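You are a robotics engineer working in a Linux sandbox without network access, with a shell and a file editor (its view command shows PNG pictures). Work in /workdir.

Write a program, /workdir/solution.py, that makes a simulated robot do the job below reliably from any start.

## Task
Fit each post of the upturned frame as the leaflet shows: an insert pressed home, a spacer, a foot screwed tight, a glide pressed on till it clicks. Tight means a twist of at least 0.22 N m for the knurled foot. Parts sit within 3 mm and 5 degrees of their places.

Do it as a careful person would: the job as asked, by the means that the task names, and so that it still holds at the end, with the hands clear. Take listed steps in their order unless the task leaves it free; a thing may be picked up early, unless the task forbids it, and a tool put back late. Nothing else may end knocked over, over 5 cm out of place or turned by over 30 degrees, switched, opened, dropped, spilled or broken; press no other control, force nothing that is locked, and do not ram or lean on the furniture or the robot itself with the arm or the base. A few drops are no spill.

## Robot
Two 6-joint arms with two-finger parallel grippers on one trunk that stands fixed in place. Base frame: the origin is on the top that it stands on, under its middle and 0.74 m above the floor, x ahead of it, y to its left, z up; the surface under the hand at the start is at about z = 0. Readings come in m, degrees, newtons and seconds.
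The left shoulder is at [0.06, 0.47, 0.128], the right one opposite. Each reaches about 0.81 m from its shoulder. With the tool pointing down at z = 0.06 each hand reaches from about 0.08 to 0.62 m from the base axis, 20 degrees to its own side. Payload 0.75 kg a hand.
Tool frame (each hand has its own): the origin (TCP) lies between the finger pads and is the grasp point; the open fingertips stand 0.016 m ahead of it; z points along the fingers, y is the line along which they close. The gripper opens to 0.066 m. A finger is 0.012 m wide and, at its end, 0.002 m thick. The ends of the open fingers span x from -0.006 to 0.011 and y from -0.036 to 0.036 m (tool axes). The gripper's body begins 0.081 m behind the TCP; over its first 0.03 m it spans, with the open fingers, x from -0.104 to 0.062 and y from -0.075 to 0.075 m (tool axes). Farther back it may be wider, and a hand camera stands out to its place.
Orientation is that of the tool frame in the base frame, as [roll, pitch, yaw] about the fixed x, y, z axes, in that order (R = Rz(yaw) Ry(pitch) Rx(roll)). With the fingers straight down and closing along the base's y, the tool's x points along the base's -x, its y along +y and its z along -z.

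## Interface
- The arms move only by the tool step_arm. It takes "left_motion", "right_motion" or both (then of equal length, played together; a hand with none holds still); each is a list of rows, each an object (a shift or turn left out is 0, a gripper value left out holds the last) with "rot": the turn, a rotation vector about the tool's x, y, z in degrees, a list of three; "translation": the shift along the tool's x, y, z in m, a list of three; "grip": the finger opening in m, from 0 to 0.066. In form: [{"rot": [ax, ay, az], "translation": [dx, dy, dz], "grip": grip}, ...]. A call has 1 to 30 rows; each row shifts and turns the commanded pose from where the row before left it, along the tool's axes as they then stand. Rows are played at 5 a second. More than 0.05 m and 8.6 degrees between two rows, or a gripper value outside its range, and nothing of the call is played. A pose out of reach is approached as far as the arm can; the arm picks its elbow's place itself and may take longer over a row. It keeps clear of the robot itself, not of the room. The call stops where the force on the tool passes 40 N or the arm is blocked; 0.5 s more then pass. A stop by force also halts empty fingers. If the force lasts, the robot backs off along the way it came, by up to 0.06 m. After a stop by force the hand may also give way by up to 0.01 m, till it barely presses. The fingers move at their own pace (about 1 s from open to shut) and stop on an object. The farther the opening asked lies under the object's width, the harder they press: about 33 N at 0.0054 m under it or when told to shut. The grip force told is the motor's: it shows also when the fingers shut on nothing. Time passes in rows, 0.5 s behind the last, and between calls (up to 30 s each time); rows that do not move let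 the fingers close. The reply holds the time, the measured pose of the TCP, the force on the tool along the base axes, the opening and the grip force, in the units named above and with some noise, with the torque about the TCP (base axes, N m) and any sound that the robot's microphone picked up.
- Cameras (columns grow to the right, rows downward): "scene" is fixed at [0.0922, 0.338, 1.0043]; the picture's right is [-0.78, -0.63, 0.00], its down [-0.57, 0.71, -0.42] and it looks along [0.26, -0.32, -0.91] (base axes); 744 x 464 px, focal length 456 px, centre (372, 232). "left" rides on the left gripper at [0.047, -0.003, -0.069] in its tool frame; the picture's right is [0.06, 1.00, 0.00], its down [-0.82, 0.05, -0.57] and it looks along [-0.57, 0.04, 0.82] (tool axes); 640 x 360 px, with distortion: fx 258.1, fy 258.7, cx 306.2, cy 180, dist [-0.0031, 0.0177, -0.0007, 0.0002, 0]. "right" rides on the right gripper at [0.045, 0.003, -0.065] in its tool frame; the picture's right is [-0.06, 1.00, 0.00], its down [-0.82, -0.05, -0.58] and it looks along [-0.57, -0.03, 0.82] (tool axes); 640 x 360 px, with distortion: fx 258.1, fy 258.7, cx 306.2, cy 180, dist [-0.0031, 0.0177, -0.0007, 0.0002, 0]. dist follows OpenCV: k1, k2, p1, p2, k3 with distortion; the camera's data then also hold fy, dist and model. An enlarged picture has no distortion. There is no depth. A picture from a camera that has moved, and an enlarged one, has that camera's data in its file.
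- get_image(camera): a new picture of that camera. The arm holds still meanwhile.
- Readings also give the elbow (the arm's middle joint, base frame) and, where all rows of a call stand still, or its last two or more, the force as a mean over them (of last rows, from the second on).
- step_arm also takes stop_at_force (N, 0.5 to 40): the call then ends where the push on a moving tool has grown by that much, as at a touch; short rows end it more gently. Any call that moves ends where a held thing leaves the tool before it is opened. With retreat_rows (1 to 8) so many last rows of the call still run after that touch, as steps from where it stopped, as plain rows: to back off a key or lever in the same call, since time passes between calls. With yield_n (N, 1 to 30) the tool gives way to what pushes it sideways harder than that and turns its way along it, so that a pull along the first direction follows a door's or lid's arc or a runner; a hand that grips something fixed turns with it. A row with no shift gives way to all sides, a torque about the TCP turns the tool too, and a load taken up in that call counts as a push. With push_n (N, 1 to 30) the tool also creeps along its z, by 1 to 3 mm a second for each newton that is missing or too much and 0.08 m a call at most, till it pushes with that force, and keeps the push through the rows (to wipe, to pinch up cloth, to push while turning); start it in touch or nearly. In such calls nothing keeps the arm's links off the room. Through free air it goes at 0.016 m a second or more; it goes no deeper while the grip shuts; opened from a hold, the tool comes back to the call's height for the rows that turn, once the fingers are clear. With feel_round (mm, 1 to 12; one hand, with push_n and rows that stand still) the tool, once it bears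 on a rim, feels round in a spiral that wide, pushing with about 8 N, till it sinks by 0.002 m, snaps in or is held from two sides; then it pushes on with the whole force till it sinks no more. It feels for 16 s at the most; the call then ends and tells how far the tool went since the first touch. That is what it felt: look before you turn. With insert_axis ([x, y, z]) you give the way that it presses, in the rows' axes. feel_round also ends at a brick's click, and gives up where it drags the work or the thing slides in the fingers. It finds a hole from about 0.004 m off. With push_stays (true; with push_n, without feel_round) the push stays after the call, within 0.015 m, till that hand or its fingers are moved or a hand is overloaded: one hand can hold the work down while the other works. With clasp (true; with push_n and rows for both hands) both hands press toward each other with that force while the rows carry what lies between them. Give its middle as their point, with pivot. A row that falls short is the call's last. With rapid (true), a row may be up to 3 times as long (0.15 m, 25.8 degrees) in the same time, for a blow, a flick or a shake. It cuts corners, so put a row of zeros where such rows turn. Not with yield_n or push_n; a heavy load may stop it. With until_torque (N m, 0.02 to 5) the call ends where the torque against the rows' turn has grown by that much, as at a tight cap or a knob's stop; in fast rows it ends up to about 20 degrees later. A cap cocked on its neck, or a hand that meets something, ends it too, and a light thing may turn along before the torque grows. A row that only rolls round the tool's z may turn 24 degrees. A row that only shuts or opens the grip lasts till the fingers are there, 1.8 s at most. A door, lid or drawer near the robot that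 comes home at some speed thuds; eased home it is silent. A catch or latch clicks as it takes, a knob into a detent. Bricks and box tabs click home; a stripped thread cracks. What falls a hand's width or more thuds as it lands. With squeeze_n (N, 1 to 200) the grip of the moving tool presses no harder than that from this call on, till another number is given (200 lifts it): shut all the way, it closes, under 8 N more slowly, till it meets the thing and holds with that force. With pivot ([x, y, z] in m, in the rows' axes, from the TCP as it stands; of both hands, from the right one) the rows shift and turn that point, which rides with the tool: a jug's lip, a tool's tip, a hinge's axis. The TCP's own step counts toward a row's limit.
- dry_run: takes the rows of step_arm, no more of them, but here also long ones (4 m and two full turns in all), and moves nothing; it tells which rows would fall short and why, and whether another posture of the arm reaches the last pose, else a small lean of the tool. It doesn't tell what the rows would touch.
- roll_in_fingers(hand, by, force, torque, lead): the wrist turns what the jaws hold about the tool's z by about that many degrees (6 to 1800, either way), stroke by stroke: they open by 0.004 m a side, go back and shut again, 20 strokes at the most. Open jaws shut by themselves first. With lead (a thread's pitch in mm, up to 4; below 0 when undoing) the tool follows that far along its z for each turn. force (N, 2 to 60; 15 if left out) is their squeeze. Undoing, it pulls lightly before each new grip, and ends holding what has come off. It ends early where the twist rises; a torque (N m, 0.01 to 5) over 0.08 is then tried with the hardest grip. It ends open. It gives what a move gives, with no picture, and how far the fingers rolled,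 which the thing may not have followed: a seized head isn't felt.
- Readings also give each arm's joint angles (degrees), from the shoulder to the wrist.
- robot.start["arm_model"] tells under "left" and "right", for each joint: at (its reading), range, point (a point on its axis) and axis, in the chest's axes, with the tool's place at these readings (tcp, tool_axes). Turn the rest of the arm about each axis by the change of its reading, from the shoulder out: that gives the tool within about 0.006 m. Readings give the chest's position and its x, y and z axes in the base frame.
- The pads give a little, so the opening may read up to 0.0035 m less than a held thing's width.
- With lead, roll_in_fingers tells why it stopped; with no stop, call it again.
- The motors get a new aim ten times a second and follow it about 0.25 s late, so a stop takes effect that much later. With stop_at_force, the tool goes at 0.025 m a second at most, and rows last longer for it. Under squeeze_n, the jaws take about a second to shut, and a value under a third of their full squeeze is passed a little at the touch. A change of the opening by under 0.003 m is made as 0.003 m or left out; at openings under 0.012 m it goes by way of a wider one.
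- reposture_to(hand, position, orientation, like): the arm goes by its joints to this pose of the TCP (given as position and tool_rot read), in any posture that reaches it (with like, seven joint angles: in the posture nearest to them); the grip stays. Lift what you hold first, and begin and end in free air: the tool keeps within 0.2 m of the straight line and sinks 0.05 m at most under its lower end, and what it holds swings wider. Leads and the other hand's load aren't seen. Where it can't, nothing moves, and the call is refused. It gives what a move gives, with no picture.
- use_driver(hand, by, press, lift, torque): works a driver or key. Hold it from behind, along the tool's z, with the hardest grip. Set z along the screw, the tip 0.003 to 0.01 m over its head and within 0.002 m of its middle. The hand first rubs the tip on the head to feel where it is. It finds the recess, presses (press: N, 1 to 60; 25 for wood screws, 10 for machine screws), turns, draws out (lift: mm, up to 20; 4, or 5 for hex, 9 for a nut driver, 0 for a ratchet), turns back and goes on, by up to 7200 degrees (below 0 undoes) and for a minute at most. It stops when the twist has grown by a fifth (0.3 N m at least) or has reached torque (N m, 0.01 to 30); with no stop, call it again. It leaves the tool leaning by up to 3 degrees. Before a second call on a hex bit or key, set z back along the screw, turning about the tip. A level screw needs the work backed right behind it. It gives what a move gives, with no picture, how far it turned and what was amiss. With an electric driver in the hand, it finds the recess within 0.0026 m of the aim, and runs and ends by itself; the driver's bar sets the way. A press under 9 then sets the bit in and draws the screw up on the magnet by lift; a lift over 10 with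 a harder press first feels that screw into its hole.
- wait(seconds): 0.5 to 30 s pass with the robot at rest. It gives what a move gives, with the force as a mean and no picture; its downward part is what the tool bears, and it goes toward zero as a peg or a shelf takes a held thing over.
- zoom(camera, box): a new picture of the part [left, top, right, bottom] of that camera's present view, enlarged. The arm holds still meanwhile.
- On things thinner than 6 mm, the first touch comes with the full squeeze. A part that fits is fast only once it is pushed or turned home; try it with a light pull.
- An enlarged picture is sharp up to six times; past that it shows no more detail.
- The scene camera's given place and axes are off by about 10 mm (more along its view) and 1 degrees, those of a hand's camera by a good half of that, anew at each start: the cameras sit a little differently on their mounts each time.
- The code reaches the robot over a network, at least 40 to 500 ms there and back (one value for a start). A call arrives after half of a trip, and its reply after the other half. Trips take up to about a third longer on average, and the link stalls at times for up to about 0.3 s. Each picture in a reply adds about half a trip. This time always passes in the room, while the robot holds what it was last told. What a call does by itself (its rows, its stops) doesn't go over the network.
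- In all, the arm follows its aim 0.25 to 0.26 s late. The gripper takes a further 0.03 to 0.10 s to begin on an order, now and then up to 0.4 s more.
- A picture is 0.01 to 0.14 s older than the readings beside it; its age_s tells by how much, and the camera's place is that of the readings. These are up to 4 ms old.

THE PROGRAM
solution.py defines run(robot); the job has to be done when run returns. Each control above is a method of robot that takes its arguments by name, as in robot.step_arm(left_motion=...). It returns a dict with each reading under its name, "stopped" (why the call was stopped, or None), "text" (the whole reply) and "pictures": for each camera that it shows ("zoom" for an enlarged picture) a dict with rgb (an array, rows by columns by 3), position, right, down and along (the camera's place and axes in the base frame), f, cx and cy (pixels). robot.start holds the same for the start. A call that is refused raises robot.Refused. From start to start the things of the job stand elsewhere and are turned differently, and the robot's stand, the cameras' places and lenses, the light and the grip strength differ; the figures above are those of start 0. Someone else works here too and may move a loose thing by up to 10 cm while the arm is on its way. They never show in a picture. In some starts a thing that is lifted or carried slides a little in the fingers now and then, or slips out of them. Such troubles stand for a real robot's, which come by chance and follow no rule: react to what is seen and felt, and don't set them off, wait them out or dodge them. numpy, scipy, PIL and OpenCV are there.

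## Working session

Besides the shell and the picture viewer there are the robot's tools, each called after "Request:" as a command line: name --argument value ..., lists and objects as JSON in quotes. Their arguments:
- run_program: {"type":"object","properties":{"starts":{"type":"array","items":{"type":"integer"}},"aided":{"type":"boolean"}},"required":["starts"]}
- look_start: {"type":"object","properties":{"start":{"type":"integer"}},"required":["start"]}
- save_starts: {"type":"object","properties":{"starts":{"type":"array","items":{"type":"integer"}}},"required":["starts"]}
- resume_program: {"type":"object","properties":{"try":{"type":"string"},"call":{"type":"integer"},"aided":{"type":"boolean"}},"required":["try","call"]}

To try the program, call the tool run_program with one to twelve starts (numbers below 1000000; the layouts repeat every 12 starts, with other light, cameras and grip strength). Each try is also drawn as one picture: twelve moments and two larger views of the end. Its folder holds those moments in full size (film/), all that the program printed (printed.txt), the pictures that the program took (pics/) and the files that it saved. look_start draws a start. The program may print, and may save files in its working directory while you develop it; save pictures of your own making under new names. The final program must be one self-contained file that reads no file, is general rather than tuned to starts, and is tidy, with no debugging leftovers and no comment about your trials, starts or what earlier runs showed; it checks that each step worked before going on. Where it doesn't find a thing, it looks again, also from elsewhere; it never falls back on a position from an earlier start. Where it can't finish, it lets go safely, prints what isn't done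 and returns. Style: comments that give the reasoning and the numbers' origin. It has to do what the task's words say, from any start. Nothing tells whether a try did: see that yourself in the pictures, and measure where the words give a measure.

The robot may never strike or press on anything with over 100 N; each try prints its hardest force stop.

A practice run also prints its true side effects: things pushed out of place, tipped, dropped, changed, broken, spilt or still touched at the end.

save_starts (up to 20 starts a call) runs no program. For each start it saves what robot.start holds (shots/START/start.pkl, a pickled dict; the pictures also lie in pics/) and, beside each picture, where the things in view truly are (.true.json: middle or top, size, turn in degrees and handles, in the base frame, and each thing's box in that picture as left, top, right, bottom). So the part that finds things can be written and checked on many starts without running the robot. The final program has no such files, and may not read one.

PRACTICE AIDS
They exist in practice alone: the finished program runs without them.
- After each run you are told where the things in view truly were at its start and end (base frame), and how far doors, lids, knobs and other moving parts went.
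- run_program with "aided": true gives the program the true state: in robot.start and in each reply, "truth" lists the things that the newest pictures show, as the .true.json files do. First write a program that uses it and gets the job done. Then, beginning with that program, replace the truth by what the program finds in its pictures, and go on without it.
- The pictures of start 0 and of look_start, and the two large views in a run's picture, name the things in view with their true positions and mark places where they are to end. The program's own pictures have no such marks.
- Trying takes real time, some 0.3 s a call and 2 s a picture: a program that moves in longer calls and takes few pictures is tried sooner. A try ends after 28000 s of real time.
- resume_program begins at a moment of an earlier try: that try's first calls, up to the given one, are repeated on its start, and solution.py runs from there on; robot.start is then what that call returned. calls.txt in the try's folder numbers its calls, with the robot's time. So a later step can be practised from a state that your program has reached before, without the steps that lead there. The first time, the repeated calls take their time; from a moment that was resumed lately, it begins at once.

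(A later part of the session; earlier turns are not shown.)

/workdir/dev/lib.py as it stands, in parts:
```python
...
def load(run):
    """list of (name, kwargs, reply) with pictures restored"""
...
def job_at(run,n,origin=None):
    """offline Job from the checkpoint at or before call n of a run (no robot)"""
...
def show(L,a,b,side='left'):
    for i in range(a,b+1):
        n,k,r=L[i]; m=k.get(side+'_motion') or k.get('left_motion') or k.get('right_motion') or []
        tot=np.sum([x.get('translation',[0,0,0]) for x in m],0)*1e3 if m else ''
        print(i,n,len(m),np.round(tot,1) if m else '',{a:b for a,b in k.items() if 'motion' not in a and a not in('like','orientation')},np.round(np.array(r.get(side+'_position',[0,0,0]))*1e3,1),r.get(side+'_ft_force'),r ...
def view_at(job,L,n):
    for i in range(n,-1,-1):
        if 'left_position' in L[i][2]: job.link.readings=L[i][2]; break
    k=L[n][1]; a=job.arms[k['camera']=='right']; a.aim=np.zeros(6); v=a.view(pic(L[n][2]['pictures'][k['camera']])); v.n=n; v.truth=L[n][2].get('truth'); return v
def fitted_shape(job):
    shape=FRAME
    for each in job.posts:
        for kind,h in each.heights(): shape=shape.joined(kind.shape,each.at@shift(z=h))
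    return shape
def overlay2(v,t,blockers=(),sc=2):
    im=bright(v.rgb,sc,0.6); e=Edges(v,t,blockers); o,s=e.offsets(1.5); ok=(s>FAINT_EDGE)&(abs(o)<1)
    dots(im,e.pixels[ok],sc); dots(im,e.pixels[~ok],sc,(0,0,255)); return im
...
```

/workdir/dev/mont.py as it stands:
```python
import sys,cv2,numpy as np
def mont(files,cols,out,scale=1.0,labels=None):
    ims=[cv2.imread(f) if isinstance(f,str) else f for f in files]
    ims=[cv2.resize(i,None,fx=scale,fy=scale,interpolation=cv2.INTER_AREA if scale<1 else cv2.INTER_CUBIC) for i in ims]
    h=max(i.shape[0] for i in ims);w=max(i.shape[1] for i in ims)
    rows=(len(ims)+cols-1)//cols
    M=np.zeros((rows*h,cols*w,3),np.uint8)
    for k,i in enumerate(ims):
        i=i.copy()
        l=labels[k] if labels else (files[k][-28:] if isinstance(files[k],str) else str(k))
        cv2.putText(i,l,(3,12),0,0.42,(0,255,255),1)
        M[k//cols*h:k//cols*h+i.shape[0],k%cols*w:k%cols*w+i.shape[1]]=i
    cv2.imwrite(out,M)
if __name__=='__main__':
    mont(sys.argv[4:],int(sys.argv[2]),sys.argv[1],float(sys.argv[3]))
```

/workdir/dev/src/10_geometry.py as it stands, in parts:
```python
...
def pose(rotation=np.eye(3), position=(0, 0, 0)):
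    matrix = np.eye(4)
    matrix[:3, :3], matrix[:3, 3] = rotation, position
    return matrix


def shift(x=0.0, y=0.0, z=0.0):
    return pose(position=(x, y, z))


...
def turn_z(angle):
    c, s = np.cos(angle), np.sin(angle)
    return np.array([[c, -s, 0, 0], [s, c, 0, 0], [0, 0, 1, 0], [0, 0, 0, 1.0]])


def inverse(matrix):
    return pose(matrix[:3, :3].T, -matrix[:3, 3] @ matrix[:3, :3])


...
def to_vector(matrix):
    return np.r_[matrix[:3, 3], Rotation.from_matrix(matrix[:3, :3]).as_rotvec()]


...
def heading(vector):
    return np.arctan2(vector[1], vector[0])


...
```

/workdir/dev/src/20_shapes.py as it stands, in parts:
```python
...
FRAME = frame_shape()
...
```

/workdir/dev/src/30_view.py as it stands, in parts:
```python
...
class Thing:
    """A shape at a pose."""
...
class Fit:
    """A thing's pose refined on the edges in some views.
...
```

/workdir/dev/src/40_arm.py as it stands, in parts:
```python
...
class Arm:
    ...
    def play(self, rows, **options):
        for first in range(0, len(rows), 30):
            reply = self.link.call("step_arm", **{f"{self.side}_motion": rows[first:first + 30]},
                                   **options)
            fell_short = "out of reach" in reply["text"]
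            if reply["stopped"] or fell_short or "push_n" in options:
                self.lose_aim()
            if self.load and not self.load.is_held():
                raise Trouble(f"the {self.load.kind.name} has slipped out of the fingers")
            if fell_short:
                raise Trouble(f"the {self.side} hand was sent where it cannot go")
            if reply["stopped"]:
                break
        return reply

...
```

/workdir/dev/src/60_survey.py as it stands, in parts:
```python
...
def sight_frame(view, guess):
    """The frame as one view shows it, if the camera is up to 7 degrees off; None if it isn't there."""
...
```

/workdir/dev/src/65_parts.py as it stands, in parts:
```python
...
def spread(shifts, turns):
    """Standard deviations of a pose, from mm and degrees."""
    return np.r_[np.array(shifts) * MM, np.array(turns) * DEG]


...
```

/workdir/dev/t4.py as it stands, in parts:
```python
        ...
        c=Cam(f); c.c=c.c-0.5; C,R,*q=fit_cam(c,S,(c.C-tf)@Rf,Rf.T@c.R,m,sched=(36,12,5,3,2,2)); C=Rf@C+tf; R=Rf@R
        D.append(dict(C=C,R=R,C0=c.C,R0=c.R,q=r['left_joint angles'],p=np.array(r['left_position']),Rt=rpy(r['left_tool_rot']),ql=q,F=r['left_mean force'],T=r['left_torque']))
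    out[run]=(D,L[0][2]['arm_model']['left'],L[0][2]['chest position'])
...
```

```bash
cd /workdir; cat > /tmp/w/t3.py <<'E'
exec(open('/workdir/dev/lib.py').read())
for run,ns in [('020_start8',(273,278,287)),('020_start9',(354,359,365)),('020_start11',(317,322,335))]:
    L=load(run)
    for n in range(ns[0],ns[2]+1):
        tr=L[n][2].get('truth')
        if tr and n<=ns[1]+1 or n==ns[2]: print(run,n,L[n][0],[(np.array(t['centre'])*1e3).round().astype(int).tolist() for t in tr or [] if 'spacer' in t['name'] and t['centre'][2]<.05])
L=load('020_start10'); show(L,416,420); print(L[418][2]['text'][-500:])
L=load('020_start8'); show(L,893,926,'right')
E
python /tmp/w/t3.py | cut -c1-220; grep -B22 "TROUBLE 926" runs/020_start8/out.txt | head -16| sed -e 's/np.float[0-9]*//g' | cut -c1-200
```

```text
020_start8 273 get_image [[243, 305, 6], [638, 387, 6], [205, 254, 6], [192, 441, 6]]
020_start8 274 step_arm [[243, 305, 6], [638, 387, 6], [186, 303, 6], [192, 441, 6]]
020_start8 275 step_arm [[243, 305, 6], [638, 387, 6], [186, 303, 6], [192, 441, 6]]
020_start8 276 step_arm [[243, 305, 6], [638, 387, 6], [186, 303, 6], [192, 441, 6]]
020_start8 277 step_arm [[243, 305, 6], [638, 387, 6], [186, 303, 6], [192, 441, 6]]
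020_start8 278 step_arm [[243, 305, 6], [638, 387, 6], [186, 303, 6], [192, 441, 6]]
020_start8 279 step_arm [[243, 305, 6], [638, 387, 6], [186, 303, 6], [192, 441, 6]]
020_start8 287 get_image [[243, 305, 6], [638, 387, 6], [186, 303, 6], [192, 441, 6]]
020_start9 354 get_image [[446, 416, 6], [592, 455, 6]]
020_start9 355 step_arm [[393, 460, 6], [592, 455, 6]]
020_start9 356 step_arm [[393, 460, 6], [592, 455, 6]]
020_start9 357 step_arm [[393, 460, 6], [592, 455, 6]]
020_start9 358 step_arm [[393, 460, 6], [592, 455, 6]]
020_start9 359 step_arm [[393, 460, 6], [592, 455, 6]]
020_start9 360 step_arm [[393, 460, 6], [592, 455, 6]]
020_start9 365 get_image [[393, 460, 6], [592, 455, 6]]
020_start11 317 get_image [[390, 20, 6], [372, 340, 6], [194, 359, 6]]
020_start11 318 step_arm [[395, -34, 6], [372, 340, 6], [194, 359, 6]]
020_start11 319 step_arm [[395, -34, 6], [372, 340, 6], [194, 359, 6]]
020_start11 320 step_arm [[395, -34, 6], [372, 340, 6], [194, 359, 6]]
020_start11 321 step_arm [[395, -34, 6], [372, 340, 6], [194, 359, 6]]
020_start11 322 step_arm [[395, -34, 6], [372, 340, 6], [194, 359, 6]]
020_start11 323 step_arm [[395, -34, 6], [372, 340, 6], [194, 359, 6]]
020_start11 335 get_image [[395, -34, 6], [372, 340, 6], [194, 359, 6]]
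416 step_arm 1 [0. 0. 0.] {} [407.4  37.5 227.2] [-4.0, 4.0, -1.9] 0.0605   
417 get_image 0  {'camera': 'left'} [0. 0. 0.] None None   
418 step_arm 8 [ 6.7  1.7 44.3] {} [412.9  33.8 196.3] [-1.7, 2.6, -0.3] 0.0605   
419 step_arm 1 [0. 0. 0.] {} [412.6  33.9 194.1] [-0.4, 0.6, 1.2] 0.0659   
420 step_arm 4 [ 13.4  -1.9 -39. ] {} [402.2  45.9 217.7] [-0.7, 0.0, -1.5] 0.0659   
ed; short by 0.004 m and 1.0 degrees)
right_position: [0.3258, -0.5361, 0.2999]
right_tool_rot: [-177.9, 15.1, 169.8]
right_ft_force: [0.1, 0.1, -0.4]
right_torque: [0.0, -0.03, 0.01]
right_grip_width: 0.0659
right_finger_force: 0.1
right_joint angles: [-12.9, -24.6, 0.0, 101.6, -1.4, 87.8, -2.6]
right_elbow: [-0.009, -0.4541, 0.4259]
left joints allow a turn about the tool's z of: [170.0, -170.0]
chest position: [0.0, -0.0, 0.1282]
chest axes: [[1.0, 0.0, 0.0], [0.0, 1.0, 0.0], [0.0, 0.0, 1.0]]
893 step_arm 15 [ 0.7 -0.8  0.1] {'stop_at_force': 25} [416.3   1.9 184.7] [0.1, 1.3, 0.9] 0.0384   
894 step_arm 2 [-0.8 -0.1 -3.9] {'stop_at_force': 25} [416.7   1.1 181.7] [2.7, 3.8, 1.3] 0.0384   
895 step_arm 2 [ 1.3 -0.   3.2] {'stop_at_force': 25} [417.    1.6 179. ] [1.6, 3.8, 1.5] 0.0384   
896 step_arm 1 [ 0.5 -0.   1.4] {'stop_at_force': 25} [417.1   1.6 177.8] [2.0, 3.4, 2.1] 0.0384   
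897 step_arm 1 [0. 0. 0.] {} [416.8   1.4 176.8] [2.4, 3.5, 1.9] 0.0564   
898 step_arm 3 [-10.3   1.1 -20.1] {} [416.4  -0.3 202.4] [-3.7, -4.8, -1.9] 0.0564   
899 step_arm 3 [ -8.2   5.5 -37.1] {} [413.2  -3.1 239.9] [-4.3, -5.6, -3.0] 0.0564   
900 step_arm 1 [0. 0. 0.] {} [413.1  -3.  240.1] [-4.0, -5.1, -2.7] 0.0564   
901 step_arm 3 [-0.2 -0.3 -4.5] {} [414.6  -0.9 233.1] [4.9, 6.1, 3.2] 0.0564   
902 step_arm 1 [0. 0. 0.] {} [414.5  -0.9 233.2] [3.5, 7.2, 2.5] 0.0564   
903 get_image 0  {'camera': 'right'} [0. 0. 0.] None None   
904 step_arm 1 [0. 0. 0.] {} [412.   -1.8 235.9] [-1.6, -1.1, -2.7] 0.0164   
905 step_arm 4 [ 4.  -5.2 26.9] {} [417.    3.2 206.2] [3.9, 6.3, 1.9] 0.0164   
906 step_arm 14 [ 8.8 -0.9 24.8] {'stop_at_force': 25} [416.6   4.  192.8] [0.3, 1.9, 2.2] 0.0164   
907 step_arm 16 [ 1.9 -1.8 -2.1] {'stop_at_force': 25} [416.6   0.6 190.1] [1.0, 1.6, 0.9] 0.0164   
908 step_arm 16 [-0.3  0.1 -2.6] {'stop_at_force': 25} [415.8   0.4 191.3] [1.0, 1.2, 0.5] 0.0164   
909 step_arm 16 [-0.3 -0.2 -1.5] {'stop_at_force': 25} [414.8   0.5 197.8] [1.1, 1.8, 1.3] 0.0164   
910 step_arm 2 [-0.7 -0.1 -3.9] {'stop_at_force': 25} [415.3  -0.3 197.7] [0.1, 1.4, 1.5] 0.0164   
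911 step_arm 7 [12.   0.8 17.5] {} [412.8  -3.  187.9] [1.0, -0.1, 5.9] 0.0164   
912 step_arm 7 [11.5  0.7 17.4] {} [412.6  -3.  187.3] [2.9, 3.2, 14.2] 0.0164   
913 step_arm 6 [ 6.7  0.4 10.4] {} [412.6  -3.  187.2] [5.7, 6.9, 20.6] 0.0164   
914 step_arm 6 [ 6.5  0.3 10.4] {} [412.6  -3.  187.2] [7.3, 8.0, 24.9] 0.0164   
915 step_arm 6 [ 6.3  0.3 10.4] {} [412.5  -3.  187.1] [8.9, 10.5, 30.2] 0.0164   
916 step_arm 4 [2.9 0.1 4.8] {} [412.6  -3.2 188.3] [-1.7, -2.5, 0.8] 0.0164  stopped in row 4 (right hand): the force on the tool passed its limit  
917 step_arm 7 [11.  -0.5 17.3] {} [412.4  -3.9 187.4] [1.7, 1.7, 9.0] 0.0164   
918 step_arm 7 [10.5 -0.5 17.2] {} [412.3  -3.7 187.3] [4.6, 5.6, 16.3] 0.0164   
919 step_arm 6 [ 6.1 -0.3 10.3] {} [412.3  -3.7 187.2] [10.1, 11.8, 25.9] 0.0164   
920 step_arm 5 [ 5.8 -0.3  9.9] {} [412.2  -3.7 187.2] [9.4, 11.2, 30.5] 0.0164   
921 step_arm 14 [-32.6   1.6 -55.2] {} [412.9  -2.8 188.4] [1.4, 1.5, 4.1] 0.0164   
922 step_arm 6 [-13.7   1.4 -34.6] {} [412.5  -4.1 226.7] [-5.0, -5.3, -3.3] 0.0164   
923 step_arm 1 [0. 0. 0.] {} [412.2  -3.7 226.8] [-2.9, -1.8, -1.3] 0.0564   
924 step_arm 1 [ -4.5   5.4 -18.6] {} [409.4  -0.7 235.6] [-1.3, -2.2, -2.5] 0.0564   
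925 step_arm 1 [0. 0. 0.] {} [409.7  -0.8 236.4] [-1.5, -2.4, -2.6] 0.0564   
926 get_image 0  {'camera': 'right'} [0. 0. 0.] None None   
  load 888 0.92 77 [-0.9  0.5  0.3 -0.1  0.5  0.2]
  post 888 0.95 366 [-1.   0.5 -0.4  0.2 -0.1 -0.2]
   cdt 4 [-0.2  0.7 -1. ] 2.4
  over 893 [-0.2  0.7  7.5]
  down 1.0 [0.5 0.3 0.6] [2.0, 3.4, 2.1]
CK 899
  post 903 0.94 281 [-0.2 -0.3 -0.2  0.1  0.  -0.1]
  top 903 glide ((0.91), (0.99), [0.1, -0.1, 1.3, 0.1]) ((0.94), (0.99), [0.2, -0.4, 1.6, 0.9]) [('s', [418, -1, 132], 0), ('i', [419, -1, 115], 0), ('f', [419, -1, 140], 0), ('g', [419, -1, 162], 0)]
   cdt 4 [-1.1  0.1  3.6] -1.4
   press 10 [1.0, -0.1, 5.9] [-3.5 -3.8 -2.7]
   press 20 [2.9, 3.2, 14.2] [-3.8 -3.8 -3.3]
   press 26 [5.7, 6.9, 20.6] [-3.9 -3.7 -3.4]
   press 32 [7.3, 8.0, 24.9] [-3.9 -3.7 -3.4]
   press 38 [8.9, 10.5, 30.2] [-4.1 -3.7 -3.5]
    ! 916 None stopped in row 4 (right hand): the force on the tool passed its limit at 40 N (the readings are from after the stop); the commanded pose is now the measured one
   press 0 [-1.7, -2.5, 0.8] [ 0. -0. -0.]
```

```bash
cd /workdir; cat > /tmp/w/t3.py <<'E'
exec(open('/workdir/dev/lib.py').read())
L=load('020_start10'); t=L[418][2]['text']; i=t.find('out of reach'); print(t[i-200:i+200]); print(L[418][2]['left_joint angles'],L[416][2]['left_joint angles'])
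for i in (430,431,432,433): print(L[i][0],L[i][2].get('left_joint angles'))
L=load('020_start3')
for n in range(380,485):
    if L[n][0]=='dry_run': print(n,L[n][2]['text'][:170].replace('\n',' '))
show(L,454,458); show(L,474,484)
ims=[]
run='020_start8'; L=load(run)
for n in (933,952,961,971):
    job=job_at(run,n); v=view_at(job,L,n); ims.append(overlay2(v,Thing(fitted_shape(job),job.room.frame.pose),sc=1))
cv2.imwrite('/tmp/w/a.png',np.vstack([np.hstack(ims[:2]),np.hstack(ims[2:])]))
E
python /tmp/w/t3.py | cut -c1-200 | awk 'NR<14 || NR%4==0 || /step_arm/'; grep -A8 "TROUBLE 418" runs/020_start10/out.txt | cut -c1-100
```

```text
2.6, -0.3]
left_torque: [-0.12, -0.02, -0.03]
left_grip_width: 0.0605
left_finger_force: 0.1
left_joint angles: [50.3, 50.7, 0.0, 15.1, 2.1, 109.2, -3.0]
left_elbow: [0.2319, 0.262, 0.2721]
left hand out of reach, approached as far as the arm can: row 7 (row 7: the arm is stretched; short by 0.004 m and 1.0 degrees)
right_position: [0.3258, -0.5361, 0.2999]
right_tool_rot: [-177.9, 15.1, 169.8]
ri
[50.3, 50.7, 0.0, 15.1, 2.1, 109.2, -3.0] [50.6, 30.2, 0.0, 48.0, 1.8, 84.8, -3.3]
step_arm [50.3, 50.3, 0.0, 18.2, 2.2, 110.5, -3.9]
step_arm [50.3, 46.4, 0.0, 31.8, 2.2, 101.3, -3.9]
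step_arm [50.4, 46.6, 0.0, 30.2, 2.3, 102.6, -3.4]
step_arm [50.5, 46.0, 0.0, 31.1, 2.0, 101.6, -3.5]
381 left hand would fall short: row 21, 22, 23, 24, 25, 26, 27, 28 (row 21: the arm would meet the robot's body; short by 0.004 m and 0.0 degrees; no clear posture reaches th
385 left hand would fall short: row 14, 15, 16, 17, 18, 19, 20, 21, 22, 23, 24, 25, 26, 27, 28 (row 14: the arm would meet the robot's body; short by 0.006 m and 3.0 degrees;
389 left hand would fall short: row 16, 17, 18, 19, 20, 21, 22, 23, 24, 25, 26, 27, 28 (row 16: the arm would meet the robot's body; short by 0.005 m and 0.0 degrees; no clea
393 left hand would fall short: row 14, 15, 16, 17, 18, 19, 20, 21, 22, 23, 24, 25, 26, 27, 28 (row 14: the arm would meet the robot's body; short by 0.023 m and 6.0 degrees;
402 left hand would fall short: row 14, 16, 17, 18, 19, 20, 21, 22, 23, 24, 25, 26, 27, 28 (row 14: the arm would meet the robot's body; short by 0.003 m and 0.0 degrees; no 
406 left hand would fall short: row 13, 14, 15, 16, 17, 18, 19, 20, 21, 22, 23, 24, 25, 26, 27, 28 (row 13: the arm would meet the robot's body; short by 0.009 m and 9.0 degr
410 left hand would fall short: row 12, 13, 14, 15, 16, 17, 18, 19, 20, 21, 22, 23, 24, 25, 26, 27, 28 (row 12: the arm would meet the robot's body; short by 0.003 m and 1.0 
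418 left hand would fall short: row 19, 20, 21, 22, 23, 24, 25, 26, 27, 28 (row 19: the arm would meet the robot's body; short by 0.004 m and 0.0 degrees; no clear posture re
422 left hand would fall short: row 13, 14, 15, 16, 17, 18, 19, 20, 21, 22, 23, 24, 25, 26, 27, 28 (row 13: the arm would meet the robot's body; short by 0.011 m and 2.0 degr
426 left hand would fall short: row 14, 15, 16, 17, 18, 19, 20, 21, 22, 23, 24, 25, 26, 27, 28 (row 14: the arm would meet the robot's body; short by 0.003 m and 1.0 degrees;
430 left hand would fall short: row 13, 14, 15, 16, 17, 18, 19, 20, 21, 22, 23, 24, 25, 26, 27, 28 (row 13: the arm would meet the robot's body; short by 0.022 m and 15.0 deg
438 left hand would fall short: row 13, 14, 15, 16, 17, 18, 19, 20, 21, 22, 23, 24, 25, 26, 27, 28 (row 13: the arm would meet the robot's body; short by 0.011 m and 7.0 degr
442 left hand would fall short: row 13, 14, 15, 16, 17, 18, 19, 20, 21, 22, 23, 24, 25, 26, 27, 28 (row 13: the arm would meet the robot's body; short by 0.006 m and 3.0 degr
446 left hand would fall short: row 14, 15, 16, 17, 18, 19, 20, 21, 22, 23, 24, 25, 26, 27, 28 (row 14: the arm would meet the robot's body; short by 0.016 m and 8.0 degrees;
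459 left hand would fall short: row 25, 26, 27, 28 (row 25: the arm would meet the robot's body; short by 0.005 m and 0.0 degrees; no clear posture reaches the last pose from
463 left hand would fall short: row 24, 25, 26, 27, 28 (row 24: the arm would meet the robot's body; short by 0.008 m and 0.0 degrees; no clear posture reaches the last pose 
467 left hand would fall short: row 20, 21, 22, 23, 24, 25, 26, 27, 28 (row 20: the arm would meet the robot's body; short by 0.005 m and 0.0 degrees; no clear posture reache
455 step_arm 2 [-7.1 13.2 26.9] {} [134.4 360.7  63.7] [1.9, -1.0, -0.6] 0.0   
456 step_arm 17 [ 19.9 -12.7  29.4] {'stop_at_force': 25} [135.  355.3  38.4] [0.2, 0.5, 2.4] 0.0  stopped in row 12 (left hand): the force on the tool changed by as muc 
457 step_arm 1 [0. 0. 0.] {} [135.1 355.3  38.4] [-0.1, 1.5, 1.9] 0.03   
458 step_arm 6 [-18.5  15.8 -36.5] {} [136.4 354.5  78.4] [-0.6, 0.1, -1.3] 0.03   
475 step_arm 4 [ 26.4 -17.5  25.4] {} [142.7 357.6  64.2] [2.1, -0.7, 0.4] 0.0   
476 step_arm 17 [-8.1 13.6 34.3] {'stop_at_force': 25} [141.2 357.7  27.9] [0.4, 0.6, 1.8] 0.0   
477 step_arm 14 [-0.5  0.1 -0.7] {'stop_at_force': 25} [141.8 357.7  26.9] [1.2, -0.2, 2.1] 0.0   
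478 step_arm 2 [-0.8  1.3  3.2] {'stop_at_force': 25} [141.6 357.7  24.1] [0.5, 0.0, 3.1] 0.0   
479 step_arm 1 [-0.4  0.7  1.7] {'stop_at_force': 25} [141.5 357.7  23.7] [3.0, 2.6, 15.2] 0.0   
480 step_arm 12 [-36.1  10.4 -16. ] {'stop_at_force': 20} [169.4 343.1  22.9] [-3.6, 1.7, 5.7] 0.0   
481 step_arm 6 [  9.1 -15.2 -38.9] {} [172.8 343.1  61.4] [-1.0, -0.5, -1.4] 0.0   
482 step_arm 3 [  6.9   7.3 -13.4] {} [178.6 353.5  71.9] [0.1, -0.4, -2.0] 0.0   
483 step_arm 1 [0. 0. 0.] {} [179.3 353.5  72.2] [-0.4, 0.0, -2.0] 0.0   
TROUBLE 418 the left hand was sent where it cannot go
  post 425 0.85 41 [ 0.4  0.  -0.5 -0.   0.   0.2]
  top 425 foot (np.float64(0.85), np.float32(0.89), [-0.0, 0.0, 5.5, 0.0]) (np.float64(0.88), np.flo
  post 429 0.82 49 [-0.3  0.3 -0.7  0.   0.  -0. ]
  top 429 foot (np.float64(0.83), np.float32(0.9), [-0.0, -0.0, 5.9, 0.0]) (np.float64(0.82), np.flo
 screw left 0 19 19
   cdt 3 [ 0.1  0.  -0.8] -8.0
   at [-1.5 -1.2 -0.1]
  gripped 0.0406 12.4
```

View /tmp/w/a.png

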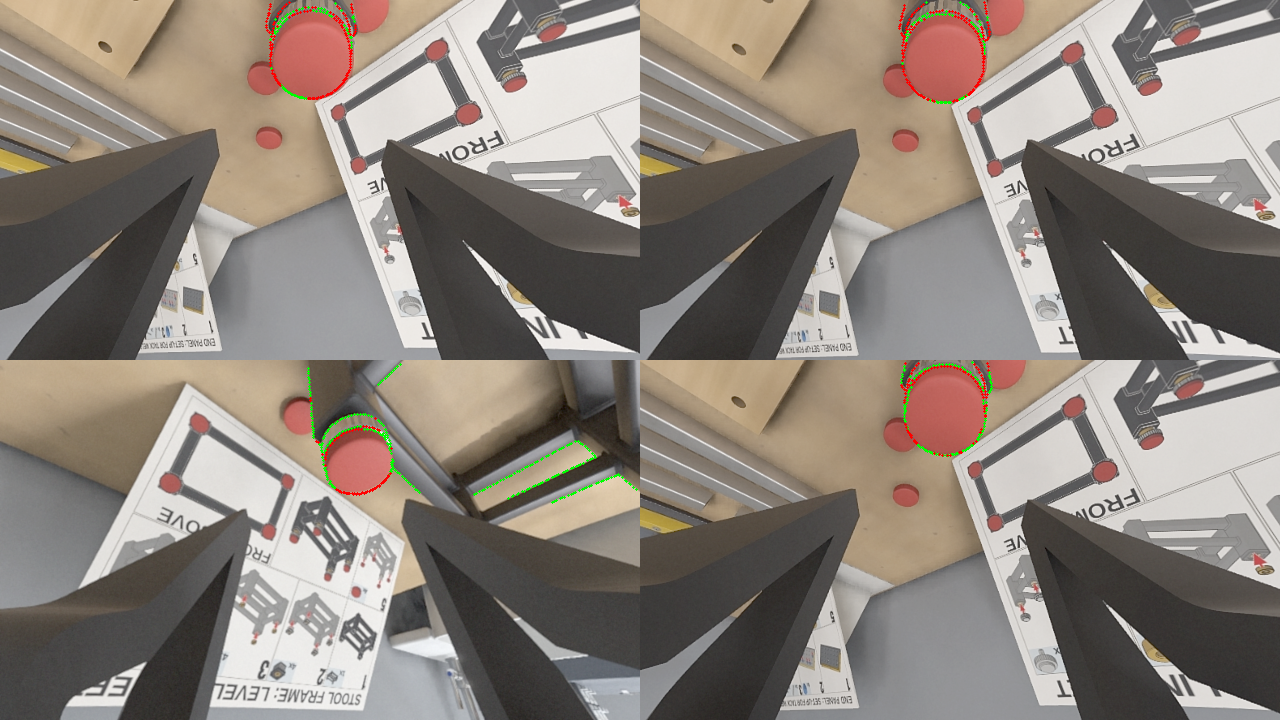

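```bash
cd /workdir; cat dev/src/60_survey.py; sed -n 110,210p dev/src/30_view.py
```

```text
# ---------------------------------------------------------------------------
# Maps of the table
# ---------------------------------------------------------------------------

CELL = 5 * MM
GRID = np.stack(np.meshgrid(np.arange(-0.05, 0.8, CELL), np.arange(-0.8, 0.8, CELL), indexing="ij"), -1)


def level(height, cells=GRID):
    return np.concatenate([cells, np.full(cells.shape[:-1] + (1,), height)], axis=-1)


@functools.lru_cache(maxsize=6)
def shades(view):
    """Per pixel: brightness, redness and yellowness, each as a share of the table's.

    The table's colour is taken from the picture itself, as light and colour cast differ.
    """
    brightness = view.channels[..., 0] + 5
    colour = view.channels[..., 1:] / brightness[..., None]
    wooden = ((view.hidden == 0) & (colour[..., 0] > 0.08) & (colour[..., 0] < 0.45)
              & (colour[..., 1] > 0.2) & (brightness > 50))
    maps = np.dstack([brightness, colour])
    return maps / (np.median(maps[wooden], axis=0) if wooden.any() else (150, 0.2, 0.4))


def ramp(values, zero, one):
    return np.clip((values - zero) / (one - zero), 0, 1).astype(np.float32)


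def darkness(view):
    return ramp(shades(view)[..., 0], 0.65, 0.45)


def woodenness(view):
    brightness, red, yellow = np.moveaxis(shades(view), 2, 0)
    return ramp(np.hypot(red - 1, yellow - 1), 0.7, 0.4) * ramp(brightness, 0.4, 0.55)


def whiteness(view):
    brightness, red, yellow = np.moveaxis(shades(view), 2, 0)
    return ramp(yellow, 0.7, 0.5) * ramp(red, 1.0, 0.7) * ramp(brightness, 0.9, 1.1)


TIDY = 0.02    # specks in the wood make up less than this share of a spot


def clutter(view, spot, blockers):
    """The share of the table within 35 mm of a spot that shows edges or is not of its wood."""
    offsets = np.array([(x, y, 0) for x in range(-35, 36, 2) for y in range(-35, 36, 2) if np.hypot(x, y) < 35])
    points = spot + offsets * MM
    # Points just beside a blocker would count its edges, so those are left out as well.
    seen = np.all([view.shows(points + aside * 8 * MM, blockers) for aside in np.vstack([np.eye(3)[:2], -np.eye(3)[:2]])], axis=0)
    pixels = view.project(points[seen])
    odd = (sample(woodenness(view), pixels) < 0.5) | (np.linalg.norm(sample(view.edge_field(), pixels), axis=1) > 0.15)
    return odd.mean() if seen.mean() > 0.3 else 1.0


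def likely_places(views, clues, yaws, count):
    """The poses on the table at which points of a thing look most as they should.

    Each clue is a function that rates a view's pixels from 0 to 1, points of the thing, and the
    weight of their mean rating.
    """
    layers = []
    for rating, points, weight in clues:
        rated = [(view, rating(view)) for view in views]
        for height in np.unique(points[:, 2]):
            cells = level(height)
            seen = [view.shows(cells) for view in views]
            total = sum(shown * (sample(image, view.project(cells)) - 0.5)
                        for shown, (view, image) in zip(seen, rated))
            layer = weight / len(points) * total / np.maximum(sum(seen), 1)
            layers.append((layer, points[points[:, 2] == height]))
    scores = np.zeros((len(yaws),) + GRID.shape[:2])
    for score, yaw in zip(scores, yaws):
        for layer, points in layers:
            for step in np.round(place(turn_z(yaw), points)[:, :2] / CELL).astype(int):
                score += np.roll(layer, -step, axis=(0, 1))
    scores[:, GRID[..., 1] < AREA_Y[0] + 0.15] = -np.inf
    places = []
    for _ in range(count):
        turn, row, column = np.unravel_index(scores.argmax(), scores.shape)
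        places.append(shift(*GRID[row, column]) @ turn_z(yaws[turn]))
        scores[:, np.linalg.norm(GRID - GRID[row, column], axis=-1) < 30 * MM] = -np.inf
    return places


def ring_points(half_x, half_y, height):
    """Points round a level rectangle; sizes in mm."""
    return Prism(half_x, half_y, 1, 0, 0).ring(height * MM, 25 * MM)[0]


# ---------------------------------------------------------------------------
# Finding the frame, and the arms' errors by it
# ---------------------------------------------------------------------------

# What joint offsets, the arm's base and the camera's mount may be off by, from the robot's data.
ERROR_SPREAD = np.r_[np.array([1.5, 1.5, 1.5, 2.5, 2.5, 2.5]) * DEG, np.full(3, 6 * MM),
                     np.full(3, 7 * MM), np.full(3, 0.6 * DEG)]


def sight_frame(view, guess):
    """The frame as one view shows it, if the camera is up to 7 degrees off; None if it isn't there."""
    edges = Edges(view, Thing(FRAME, guess), spacing=5)
    angles = np.arange(-7, 7.1, 0.5) * DEG
    turns = np.array(list(itertools.product(angles, angles, np.array([-3, 0, 3]) * DEG)))
    moves = np.tile(np.eye(4), (len(turns), 1, 1))
    moves[:, :3, :3] = Rotation.from_rotvec(turns).as_matrix()
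    moves = view.pose @ moves @ inverse(view.pose)
    scores, fits = edges.agreement(moves), []
    for _ in range(4):
        best = scores.argmax()
        scores[np.abs(turns - turns[best])[:, :2].max(axis=1) < 1.2 * DEG] = -np.inf
        fit = Fit([view], Thing(FRAME, moves[best] @ guess), np.r_[np.full(3, 30 * MM), np.full(3, 8 * DEG)],
                  windows=(8, 6, 4, 4, 2.5, 1.5, 1.5))
        fits.append(fit)
        if fit.quality > 0.85:
            break
    fit = max(fits, key=lambda fit: fit.quality)
    return fit if fit.quality > 0.7 and fit.seen > 0.4 else None


def find_frame(views):
    """The frame in the newest view: a black rectangle of rails and posts round an open middle."""
    posts = np.array([place(at, [0, 0, height]) for at in POST_PLACES for height in (0.05, 0.11)])
    clues = [(darkness, ring_points(125, 75, 80), 1), (darkness, ring_points(125, 75, 15), 1),
             (darkness, posts, 1), (darkness, ring_points(60, 15, 50), -0.5),
             (darkness, ring_points(190, 140, 50), -1.5)]
    for guess in likely_places(views, clues, np.arange(0, 180, 5) * DEG, 3):
        fit = sight_frame(views[-1], guess)
        if fit:
            return guess, fit
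    return None, None


def calibrate(arm, sightings, frame, frame_spread):
    """Set the arm's errors so that all its sightings show one frame, standing on the table."""
    measured = []
    for view, seen, information in sightings:
        # The model is good to about 0.3 mm and 0.1 degrees, however sharp the picture is.
        floor = np.diag(np.r_[np.full(3, 0.3 * MM), np.full(3, 0.1 * DEG)] ** 2)
        weight = np.linalg.cholesky(np.linalg.inv(np.linalg.inv(information + np.eye(6)) + floor)).T
        measured.append((view.joints, inverse(seen), weight))

    def frame_at(unknowns):
        x, y, yaw = unknowns[15:] * frame_spread * [1, 1, 5]
        return frame @ shift(x, y) @ turn_z(yaw)

    def misses(unknowns):
        errors, at = unknowns[:15] * ERROR_SPREAD, frame_at(unknowns)
        return np.concatenate([unknowns] + [
            weight @ to_vector(unseen @ inverse(arm.camera_at(joints, errors)) @ at)
            for joints, unseen, weight in measured])

    result = least_squares(misses, np.r_[arm.errors / ERROR_SPREAD, 0, 0, 0], loss="soft_l1", f_scale=2)
    arm.errors = result.x[:15] * ERROR_SPREAD
    return frame_at(result.x), np.abs(result.fun[18:]).reshape(-1, 6).max(axis=1)


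def find_leaflet(views, blockers):
    """The leaflet: a white board with bare table before and beside its foot."""
    def unless_dark(rating):
        # What is dark is the frame in front of it, and tells nothing either way.
        return lambda view: rating(view) + darkness(view) / 2

    along = range(-200, 201, 25)
    board = place(LEAFLET_LEAN, np.array([(0, y, z) for y in along for z in (15, 80)]) * MM)
    before = np.array([(-20, y, 0) for y in along]) * MM
    beside = np.array([(x, y, 0) for x in (10, 30, 50) for y in (-230, 230)]) * MM
    clues = [(unless_dark(whiteness), board, 3), (unless_dark(woodenness), before, 1),
             (unless_dark(woodenness), beside, 1)]
    for guess in likely_places(views, clues, np.arange(-30, 31, 3) * DEG, 6):
        fit = Fit(views, Thing(LEAFLET, guess), np.array([20, 30, 0.1, 0.1, 30, 60]) * MM,
                  blockers=blockers, windows=(12, 8, 5, 3, 2))
        if fit.quality > 0.5:
            return fit
    return None


# ---------------------------------------------------------------------------
# Looking round
# ---------------------------------------------------------------------------

# The stretch of table that belongs to this job; another job is laid out to the right of it.
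AREA_X, AREA_Y = (0.02, 0.72), (-0.42, 0.64)
AREA = level(20 * MM, np.array(list(itertools.product(np.arange(*AREA_X, 0.035), np.arange(*AREA_Y, 0.035)))))


class Survey:
    """Chooses where to look from, and keeps the views of the table."""

    def __init__(self, room):
        self.room, self.views = room, []
        self.random = np.random.default_rng(0)

    def viewpoints(self, arm, count):
        """Joint angles, drawn at random, for looks at the table from a safe height."""
        found = []
        while len(found) < count:
            drawn = []
            for x, y, z, azimuth, tilt in self.random.uniform(
                    (0.12, -0.4, 0.22, -np.pi, -10 * DEG), (0.55, 0.65, 0.32, np.pi, 40 * DEG), (200, 5)):
                joints = arm.joints_for(shift(x, y, z) @ tool_attitude(azimuth, tilt))
                # The hand stays out of the other one's parking place and keeps its forearm unrolled.
                if joints is not None and y * np.sign(arm.shoulder[1]) > -0.2 and abs(joints[3]) < 50 * DEG:
                    drawn.append(joints)
            found += [joints for joints, gap in zip(drawn, self.room.clearance(arm, drawn, OPEN))
                      if gap > 30 * MM]
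        return found[:count]

    def look_from(self, arm, joints):
        try:
            self.room.travel(arm, joints)
        except Trouble as trouble:
            # A view from wherever the hand has got to serves as well.
            print(f"Setback: {trouble}.")
        self.views.append(arm.look())
        return self.views[-1]

    def coverage(self, view):
        """How well a view shows each spot of the area: in full up to 0.35 m, where a spacer is 19 pixels wide."""
        ranges = np.linalg.norm(AREA - view.eye, axis=1)
        return view.shows(AREA, self.room.tall_things()) * ramp(ranges, 0.6, 0.35)

    def look_at_most_of(self, wanted, arms):
        """Take the view that shows most of what is wanted, and scale down what it has shown."""
        options = [(arm, joints) for arm in arms for joints in self.viewpoints(arm, 60)]
        view = self.look_from(*max(options, key=lambda option: wanted @ self.coverage(option[0].preview(option[1]))))
        wanted *= 1 - 0.8 * self.coverage(view)
        return view

    def calibrate_on_frame(self, arm, frame, frame_spread):
        """Look at the frame from eight postures that differ as much as they can."""
        corners = np.vstack([ring_points(140, 90, 30), ring_points(125, 75, 120)])
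        sightings, visited = [], []
        for _ in range(14):
            options = self.viewpoints(arm, 150)
            shown = np.array([arm.preview(joints).shows(place(frame, corners)).mean()
                              * (distance(arm.camera_at(joints), frame) < 0.48) for joints in options])
            options = [joints for joints, share in zip(options, shown) if share >= min(0.55, 0.8 * shown.max())]
            visited.append(max(options, key=lambda joints: min(
                (np.linalg.norm((joints - other) * [3, 2, 2, 1.5, 2, 0.7]) for other in visited), default=0)))
            view = self.look_from(arm, visited[-1])
            fit = sight_frame(view, frame) or find_frame([view])[1]
            if fit:
                # The frame looks the same when turned half round.
                seen = fit.pose if fit.pose[:3, 0] @ frame[:3, 0] > 0 else fit.pose @ turn_z(np.pi)
                sightings.append((view, inverse(view.pose) @ seen, fit.information))
                frame, misses = calibrate(arm, sightings, frame, frame_spread)
                if (misses < 3).sum() >= 8:
                    break
        if len(sightings) < 5:
            raise Trouble(f"the {arm.side} camera does not make out the frame")
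        # With the errors known, each view is fitted again from close by, with narrower masks.
        arm.calibrated = True
        views = [arm.register(view) for view, _, _ in sightings]
        fits = [Fit([view], Thing(FRAME, frame), np.r_[np.full(3, 5 * MM), np.full(3, 2 * DEG)]) for view in views]
        frame, _ = calibrate(arm, [(view, inverse(view.pose) @ fit.pose, fit.information)
                                   for view, fit in zip(views, fits) if fit.quality > 0.6], frame, frame_spread)
        for view in self.views + [arm.first_view]:
            if view.arm is arm:
                arm.register(view)
        return frame

    def explore(self):
        """Find frame and leaflet, and what both arms are off by."""
        room = self.room
        left, right = room.arms
        # The frame has to be within both arms' reach, so the search starts between them.
        wanted = np.exp(-np.linalg.norm(AREA[:, :2] - (0.33, 0.1), axis=1) / 0.15)
        for _ in range(10):
            frame, fit = find_frame([self.look_at_most_of(wanted, [left])])
            if fit:
                break
        else:
            raise Trouble("the frame was not found")
        frame = self.calibrate_on_frame(left, frame, 30 * MM)
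        room.frame = Thing(FRAME, self.calibrate_on_frame(right, frame, 0.3 * MM))
        wanted = np.exp(-np.abs(AREA[:, 0] - 0.55) / 0.1)
        for _ in range(6):
            self.look_at_most_of(wanted, room.arms)
            leaflet = find_leaflet(self.views, [room.frame])
            if leaflet:
                break
        else:
            raise Trouble("the leaflet, which the hands have to keep clear of, was not found")
        self.mark_leaflet(leaflet)

    def mark_leaflet(self, leaflet):
        """It leans back against the wall, and more of its kind may stand beyond the area."""
        room = self.room
        room.leaflet, front = [leaflet, Thing(LEAFLET_STAND, leaflet.pose)], leaflet.pose[0, 3]
        room.unexplored = [block((front + 0.22, 1), (-1, 1), 1), block((front - 0.02, 1), (-1, AREA_Y[0] + 0.03), 0.28),
                           block((0, 1), (-1, AREA_Y[0]), 0.07), None]
        self.mark_table_edge()

    def bare_table(self):
        """A map of where the views show the table's wood; what lies or stands there hides it."""
        cells = level(0)
        total, count = np.zeros(GRID.shape[:2]), np.zeros(GRID.shape[:2])
        for view in self.views:
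            seen = view.shows(cells) & (np.linalg.norm(cells - view.eye, axis=-1) < 0.7)
            total += seen * sample(woodenness(view), view.project(cells))
            count += seen
        return total / np.maximum(count, 1)

    def mark_table_edge(self):
        """A sink stands left of the table, with its rim 0.13 m higher."""
        wooden = (self.bare_table() > 0.5)[(GRID[:, 0, 0] > 0.2) & (GRID[:, 0, 0] < 0.6)]
        edge = GRID[0, wooden.mean(axis=0) > 0.25, 1].max()
        self.room.unexplored[-1] = block((0.15, 1), (edge + 25 * MM, 1), 0.15)

    def find_frame_again(self):
        """Where the frame stands now that it may have been moved."""
        frame = self.room.frame.pose
        wanted = np.exp(-np.linalg.norm(AREA[:, :2] - frame[:2, 3], axis=1) / 0.1)
        self.room.unexplored.append(block(frame[0, 3] + np.array([-0.28, 0.28]), frame[1, 3] + np.array([-0.28, 0.28]), 0.17))
        try:
            for _ in range(6):
                view = self.look_at_most_of(wanted, [arm for arm in self.room.arms if not arm.load])
                fit = sight_frame(view, frame) or find_frame([view])[1]
                if fit:
                    seen = shift(*fit.pose[:2, 3]) @ turn_z(heading(fit.pose[:, 0]))
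                    seen = Fit([view], Thing(FRAME, seen), spread((10, 10, 1), (0.3, 0.3, 3)), windows=(12, 8, 4, 2.5, 1.5))
                    if seen.quality > 0.6:
                        # Of its two like ends, each post is taken to be the one nearer its old place.
                        yaw = heading(frame[:, 0])
                        return shift(*seen.pose[:2, 3]) @ turn_z(yaw + wrap(heading(seen.pose[:, 0]) - yaw, np.pi))
        finally:
            self.room.unexplored.pop()
        raise Trouble("the frame was not found again")

    def search(self, kind):
        """Look for a part: first where one went missing, then everywhere."""
        room, fresh = self.room, []
        wanted = np.full(len(AREA), 0.02)
        if room.lost_at is not None:
            wanted += np.exp(-np.linalg.norm(AREA[:, :2] - room.lost_at[:2], axis=1) / 0.08)
        for _ in range(12):
            fresh.append(self.look_at_most_of(wanted, room.arms))
            find_parts(room, kind, fresh[-1:], fresh, 4)
            if any(part.kind is kind for part in room.loose):
                return
        raise NotFound(f"no {kind.name} was found")

    def free_spots(self, arms):
        """Spots that the views show to be bare, those nearest to the arms first."""
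        room, spots = self.room, level(0, AREA[:, :2])
        gaps = np.min([thing.gap(spots + 20 * MM * UP) for thing in room.robot + room.unexplored + room.tall_things() + room.loose], axis=0)
        inside = np.abs(place(inverse(room.frame.pose), spots)[:, :2]) < (0.15, 0.1)
        spots = spots[(gaps > 55 * MM) & ~inside.all(axis=1) & (spots[:, 0] > 0.1)]
        # An arm is at its most exact about 0.35 m from its shoulder.
        strain = np.max([np.abs(np.linalg.norm(spots[:, :2] - arm.shoulder[:2], axis=1) - 0.35) for arm in arms], axis=0)
        for spot in spots[np.argsort(strain)][:120]:
            views = nearest_views(self.views, FEET, spot, room.tall_things())
            if views and np.median([clutter(view, spot, room.tall_things()) for view in views]) < TIDY:
                yield spot

    def __init__(self, shape, at):
        self.shape, self.pose = shape, at

    def gap(self, points):
        return self.shape.gap(place(inverse(self.pose), points))


class Edges:
    """The edges that a thing should show in a view, as short pieces."""

    def __init__(self, view, thing, blockers=(), spacing=3.0):
        eye = place(inverse(thing.pose), view.eye)
        pixel = 1 / view.focal[0]
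        step = np.clip(spacing * pixel * thing.shape.gap(eye), 0.8 * MM, 4 * MM)
        points, tangents, normals, black = thing.shape.edges(eye, step, pixel)
        points, turning = place(thing.pose, points), thing.pose[:3, :3].T
        pixels, seen = view.project(points), view.shows(points, blockers)
        along = view.project(points + step * tangents @ turning) - pixels
        # Far edges and those seen end-on are thinned out, so that each counts by its length in the picture.
        weights = np.minimum(np.linalg.norm(along, axis=1) / spacing, 1)
        kept = np.diff(np.floor(np.cumsum(weights)), prepend=0) > 0
        self.view, self.total, kept = view, kept.sum(), kept & seen
        self.points, self.pixels, self.rising = points[kept], pixels[kept], black[kept]
        self.normals = normals[kept] @ turning
        across, tiny = unit(along[kept])[:, ::-1] * [1, -1], 0.1 * MM
        gain = ((view.project(self.points + tiny * self.normals) - self.pixels) * across).sum(axis=1)
        self.across, self.gain = across * np.sign(gain)[:, None], np.abs(gain) / tiny

    def slopes(self, about):
        """Pixels that each piece moves outward per shift and turn in the axes of a pose."""
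        local, normals = place(inverse(about), self.points), self.normals @ about[:3, :3]
        return np.c_[normals, np.cross(local, normals)] * self.gain[:, None]

    def offsets(self, window):
        """How far outward the picture's edge lies from each piece, and how strong it is."""
        steps = np.arange(-window - 1.5, window + 1.6, 0.5)
        profile = sample(self.view.channels,
                         self.pixels[:, None] + steps[:, None] * self.across[:, None])
        change = profile[:, 4:] - profile[:, :-4]
        strength = np.linalg.norm(change, axis=2)
        # A black thing is darker than whatever lies behind it.
        strength[self.rising] = np.maximum(change[self.rising, :, 0], 0)
        steps = steps[2:-2]
        level = (profile[:, 4:, 0] + profile[:, :-4, 0]) / 2 + DARK_LEVEL
        before, here, after = strength[:, :-2], strength[:, 1:-1], strength[:, 2:]
        peaks = np.where((here >= before) & (here > after), here / level[:, 1:-1], 0)
        rows = np.arange(len(peaks))
        best = np.argmax(np.sqrt(peaks) * np.exp(-0.5 * (steps[1:-1] / window) ** 2), axis=1)
        before, here, after = before[rows, best], here[rows, best], after[rows, best]
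        vertex = 0.25 * (before - after) / np.minimum(before - 2 * here + after, -1e-6)
        return steps[best + 1] + np.clip(vertex, -0.25, 0.25), peaks[rows, best]

    def agreement(self, moves):
        """For each move (a pose applied in the base frame): how well the picture bears it out."""
        moved = np.einsum("hij,nj->hni", moves[:, :3, :3], self.points) + moves[:, None, :3, 3]
        x, y = self.across.T
        field = sample(self.view.edge_field(), self.view.project(moved))
        return (field * np.c_[x * x - y * y, 2 * x * y]).sum(axis=(1, 2))


class Fit:
    """A thing's pose refined on the edges in some views.

    `spread` tells how far it may lie from where it was thought to be, as standard deviations of
    shift and turn in the axes of the pose `about`. `quality` is the share of its visible edges
    that the pictures show within a pixel, `seen` the share of its edges that is in view.
    """

    def __init__(self, views, thing, spread, about=None, blockers=(), windows=(4, 2.5, 1.5, 1.5),
                 start=None):
        about = thing.pose if about is None else about
        rest = inverse(about) @ thing.pose
        prior = np.diag(1 / np.maximum(spread, 1e-6) ** 2)
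        self.shape, self.pose = thing.shape, thing.pose if start is None else start
        for window in windows:
            edges = [Edges(view, self, blockers) for view in views]
            moved = self.pose @ inverse(rest)
            slopes = np.vstack([each.slopes(moved) for each in edges])
            offsets, strengths = np.hstack([each.offsets(window) for each in edges])
            so_far, step = to_vector(inverse(about) @ moved), np.zeros(6)
            # Neighbouring pieces err alike, so each counts as a measurement good to 1 pixel.
            for scale in window * np.array([1, 0.6, 0.35, 0.25, 0.25]):
                misses = offsets - slopes @ step
                weights = (strengths > FAINT_EDGE) / (1 + (misses / scale) ** 2)
                self.information = slopes.T @ (slopes * weights[:, None])
                step = np.linalg.solve(self.information + prior,
                                       slopes.T @ (weights * offsets) - prior @ so_far)
            # Going by way of the six numbers keeps rounding errors from skewing the axes.
            self.pose = from_vector(to_vector(moved @ from_vector(step) @ rest))
        self.count = len(offsets)
        self.support = ((strengths > FAINT_EDGE) & (np.abs(offsets - slopes @ step) < 1)).sum()
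        self.quality = self.support / max(self.count, 1)
        self.seen = self.count / max(sum(each.total for each in edges), 1)

    def gap(self, points):
        return self.shape.gap(place(inverse(self.pose), points))
```

```bash
cd /workdir; cat > /tmp/w/t4.py <<'E'
exec(open('/workdir/dev/lib.py').read())
run='020_start8'; L=load(run)
print([(i,L[i][1]['camera']) for i in range(950,972) if L[i][0]=='get_image'])
job=job_at(run,950); F=job.room.frame.pose
ims=[]
for n in [i for i in range(953,972) if L[i][0]=='get_image']:
    view=view_at(job,L,n)
    fit=sight_frame(view,F)
    print(n,fit and (fit.quality,fit.seen,to_vector(inverse(F)@fit.pose)*[1e3,1e3,1e3,57,57,57]))
    if fit:
        seen = shift(*fit.pose[:2, 3]) @ turn_z(heading(fit.pose[:, 0]))
        seen = Fit([view], Thing(FRAME, seen), spread((10, 10, 1), (0.3, 0.3, 3)), windows=(12, 8, 4, 2.5, 1.5))
        print('  ',seen.quality,to_vector(inverse(F)@seen.pose)*[1e3,1e3,1e3,57,57,57])
    ims.append(overlay2(view,Thing(FRAME,F),sc=1))
cv2.imwrite('/tmp/w/a.png',np.vstack([np.hstack(ims[:2]),np.hstack(ims[2:4])]))
E
python /tmp/w/t4.py
```

```text
[(952, 'left'), (956, 'left'), (961, 'right'), (967, 'left'), (971, 'left')]
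956 None
961 None
967 (np.float64(0.8757763975155279), np.float64(0.7470997679814385), array([ 0.6074, -0.8235,  0.5997, -0.2986,  0.1385,  0.2605]))
   0.875 [ 0.6109 -0.6629  0.423  -0.2115  0.0633  0.2348]
971 None
```

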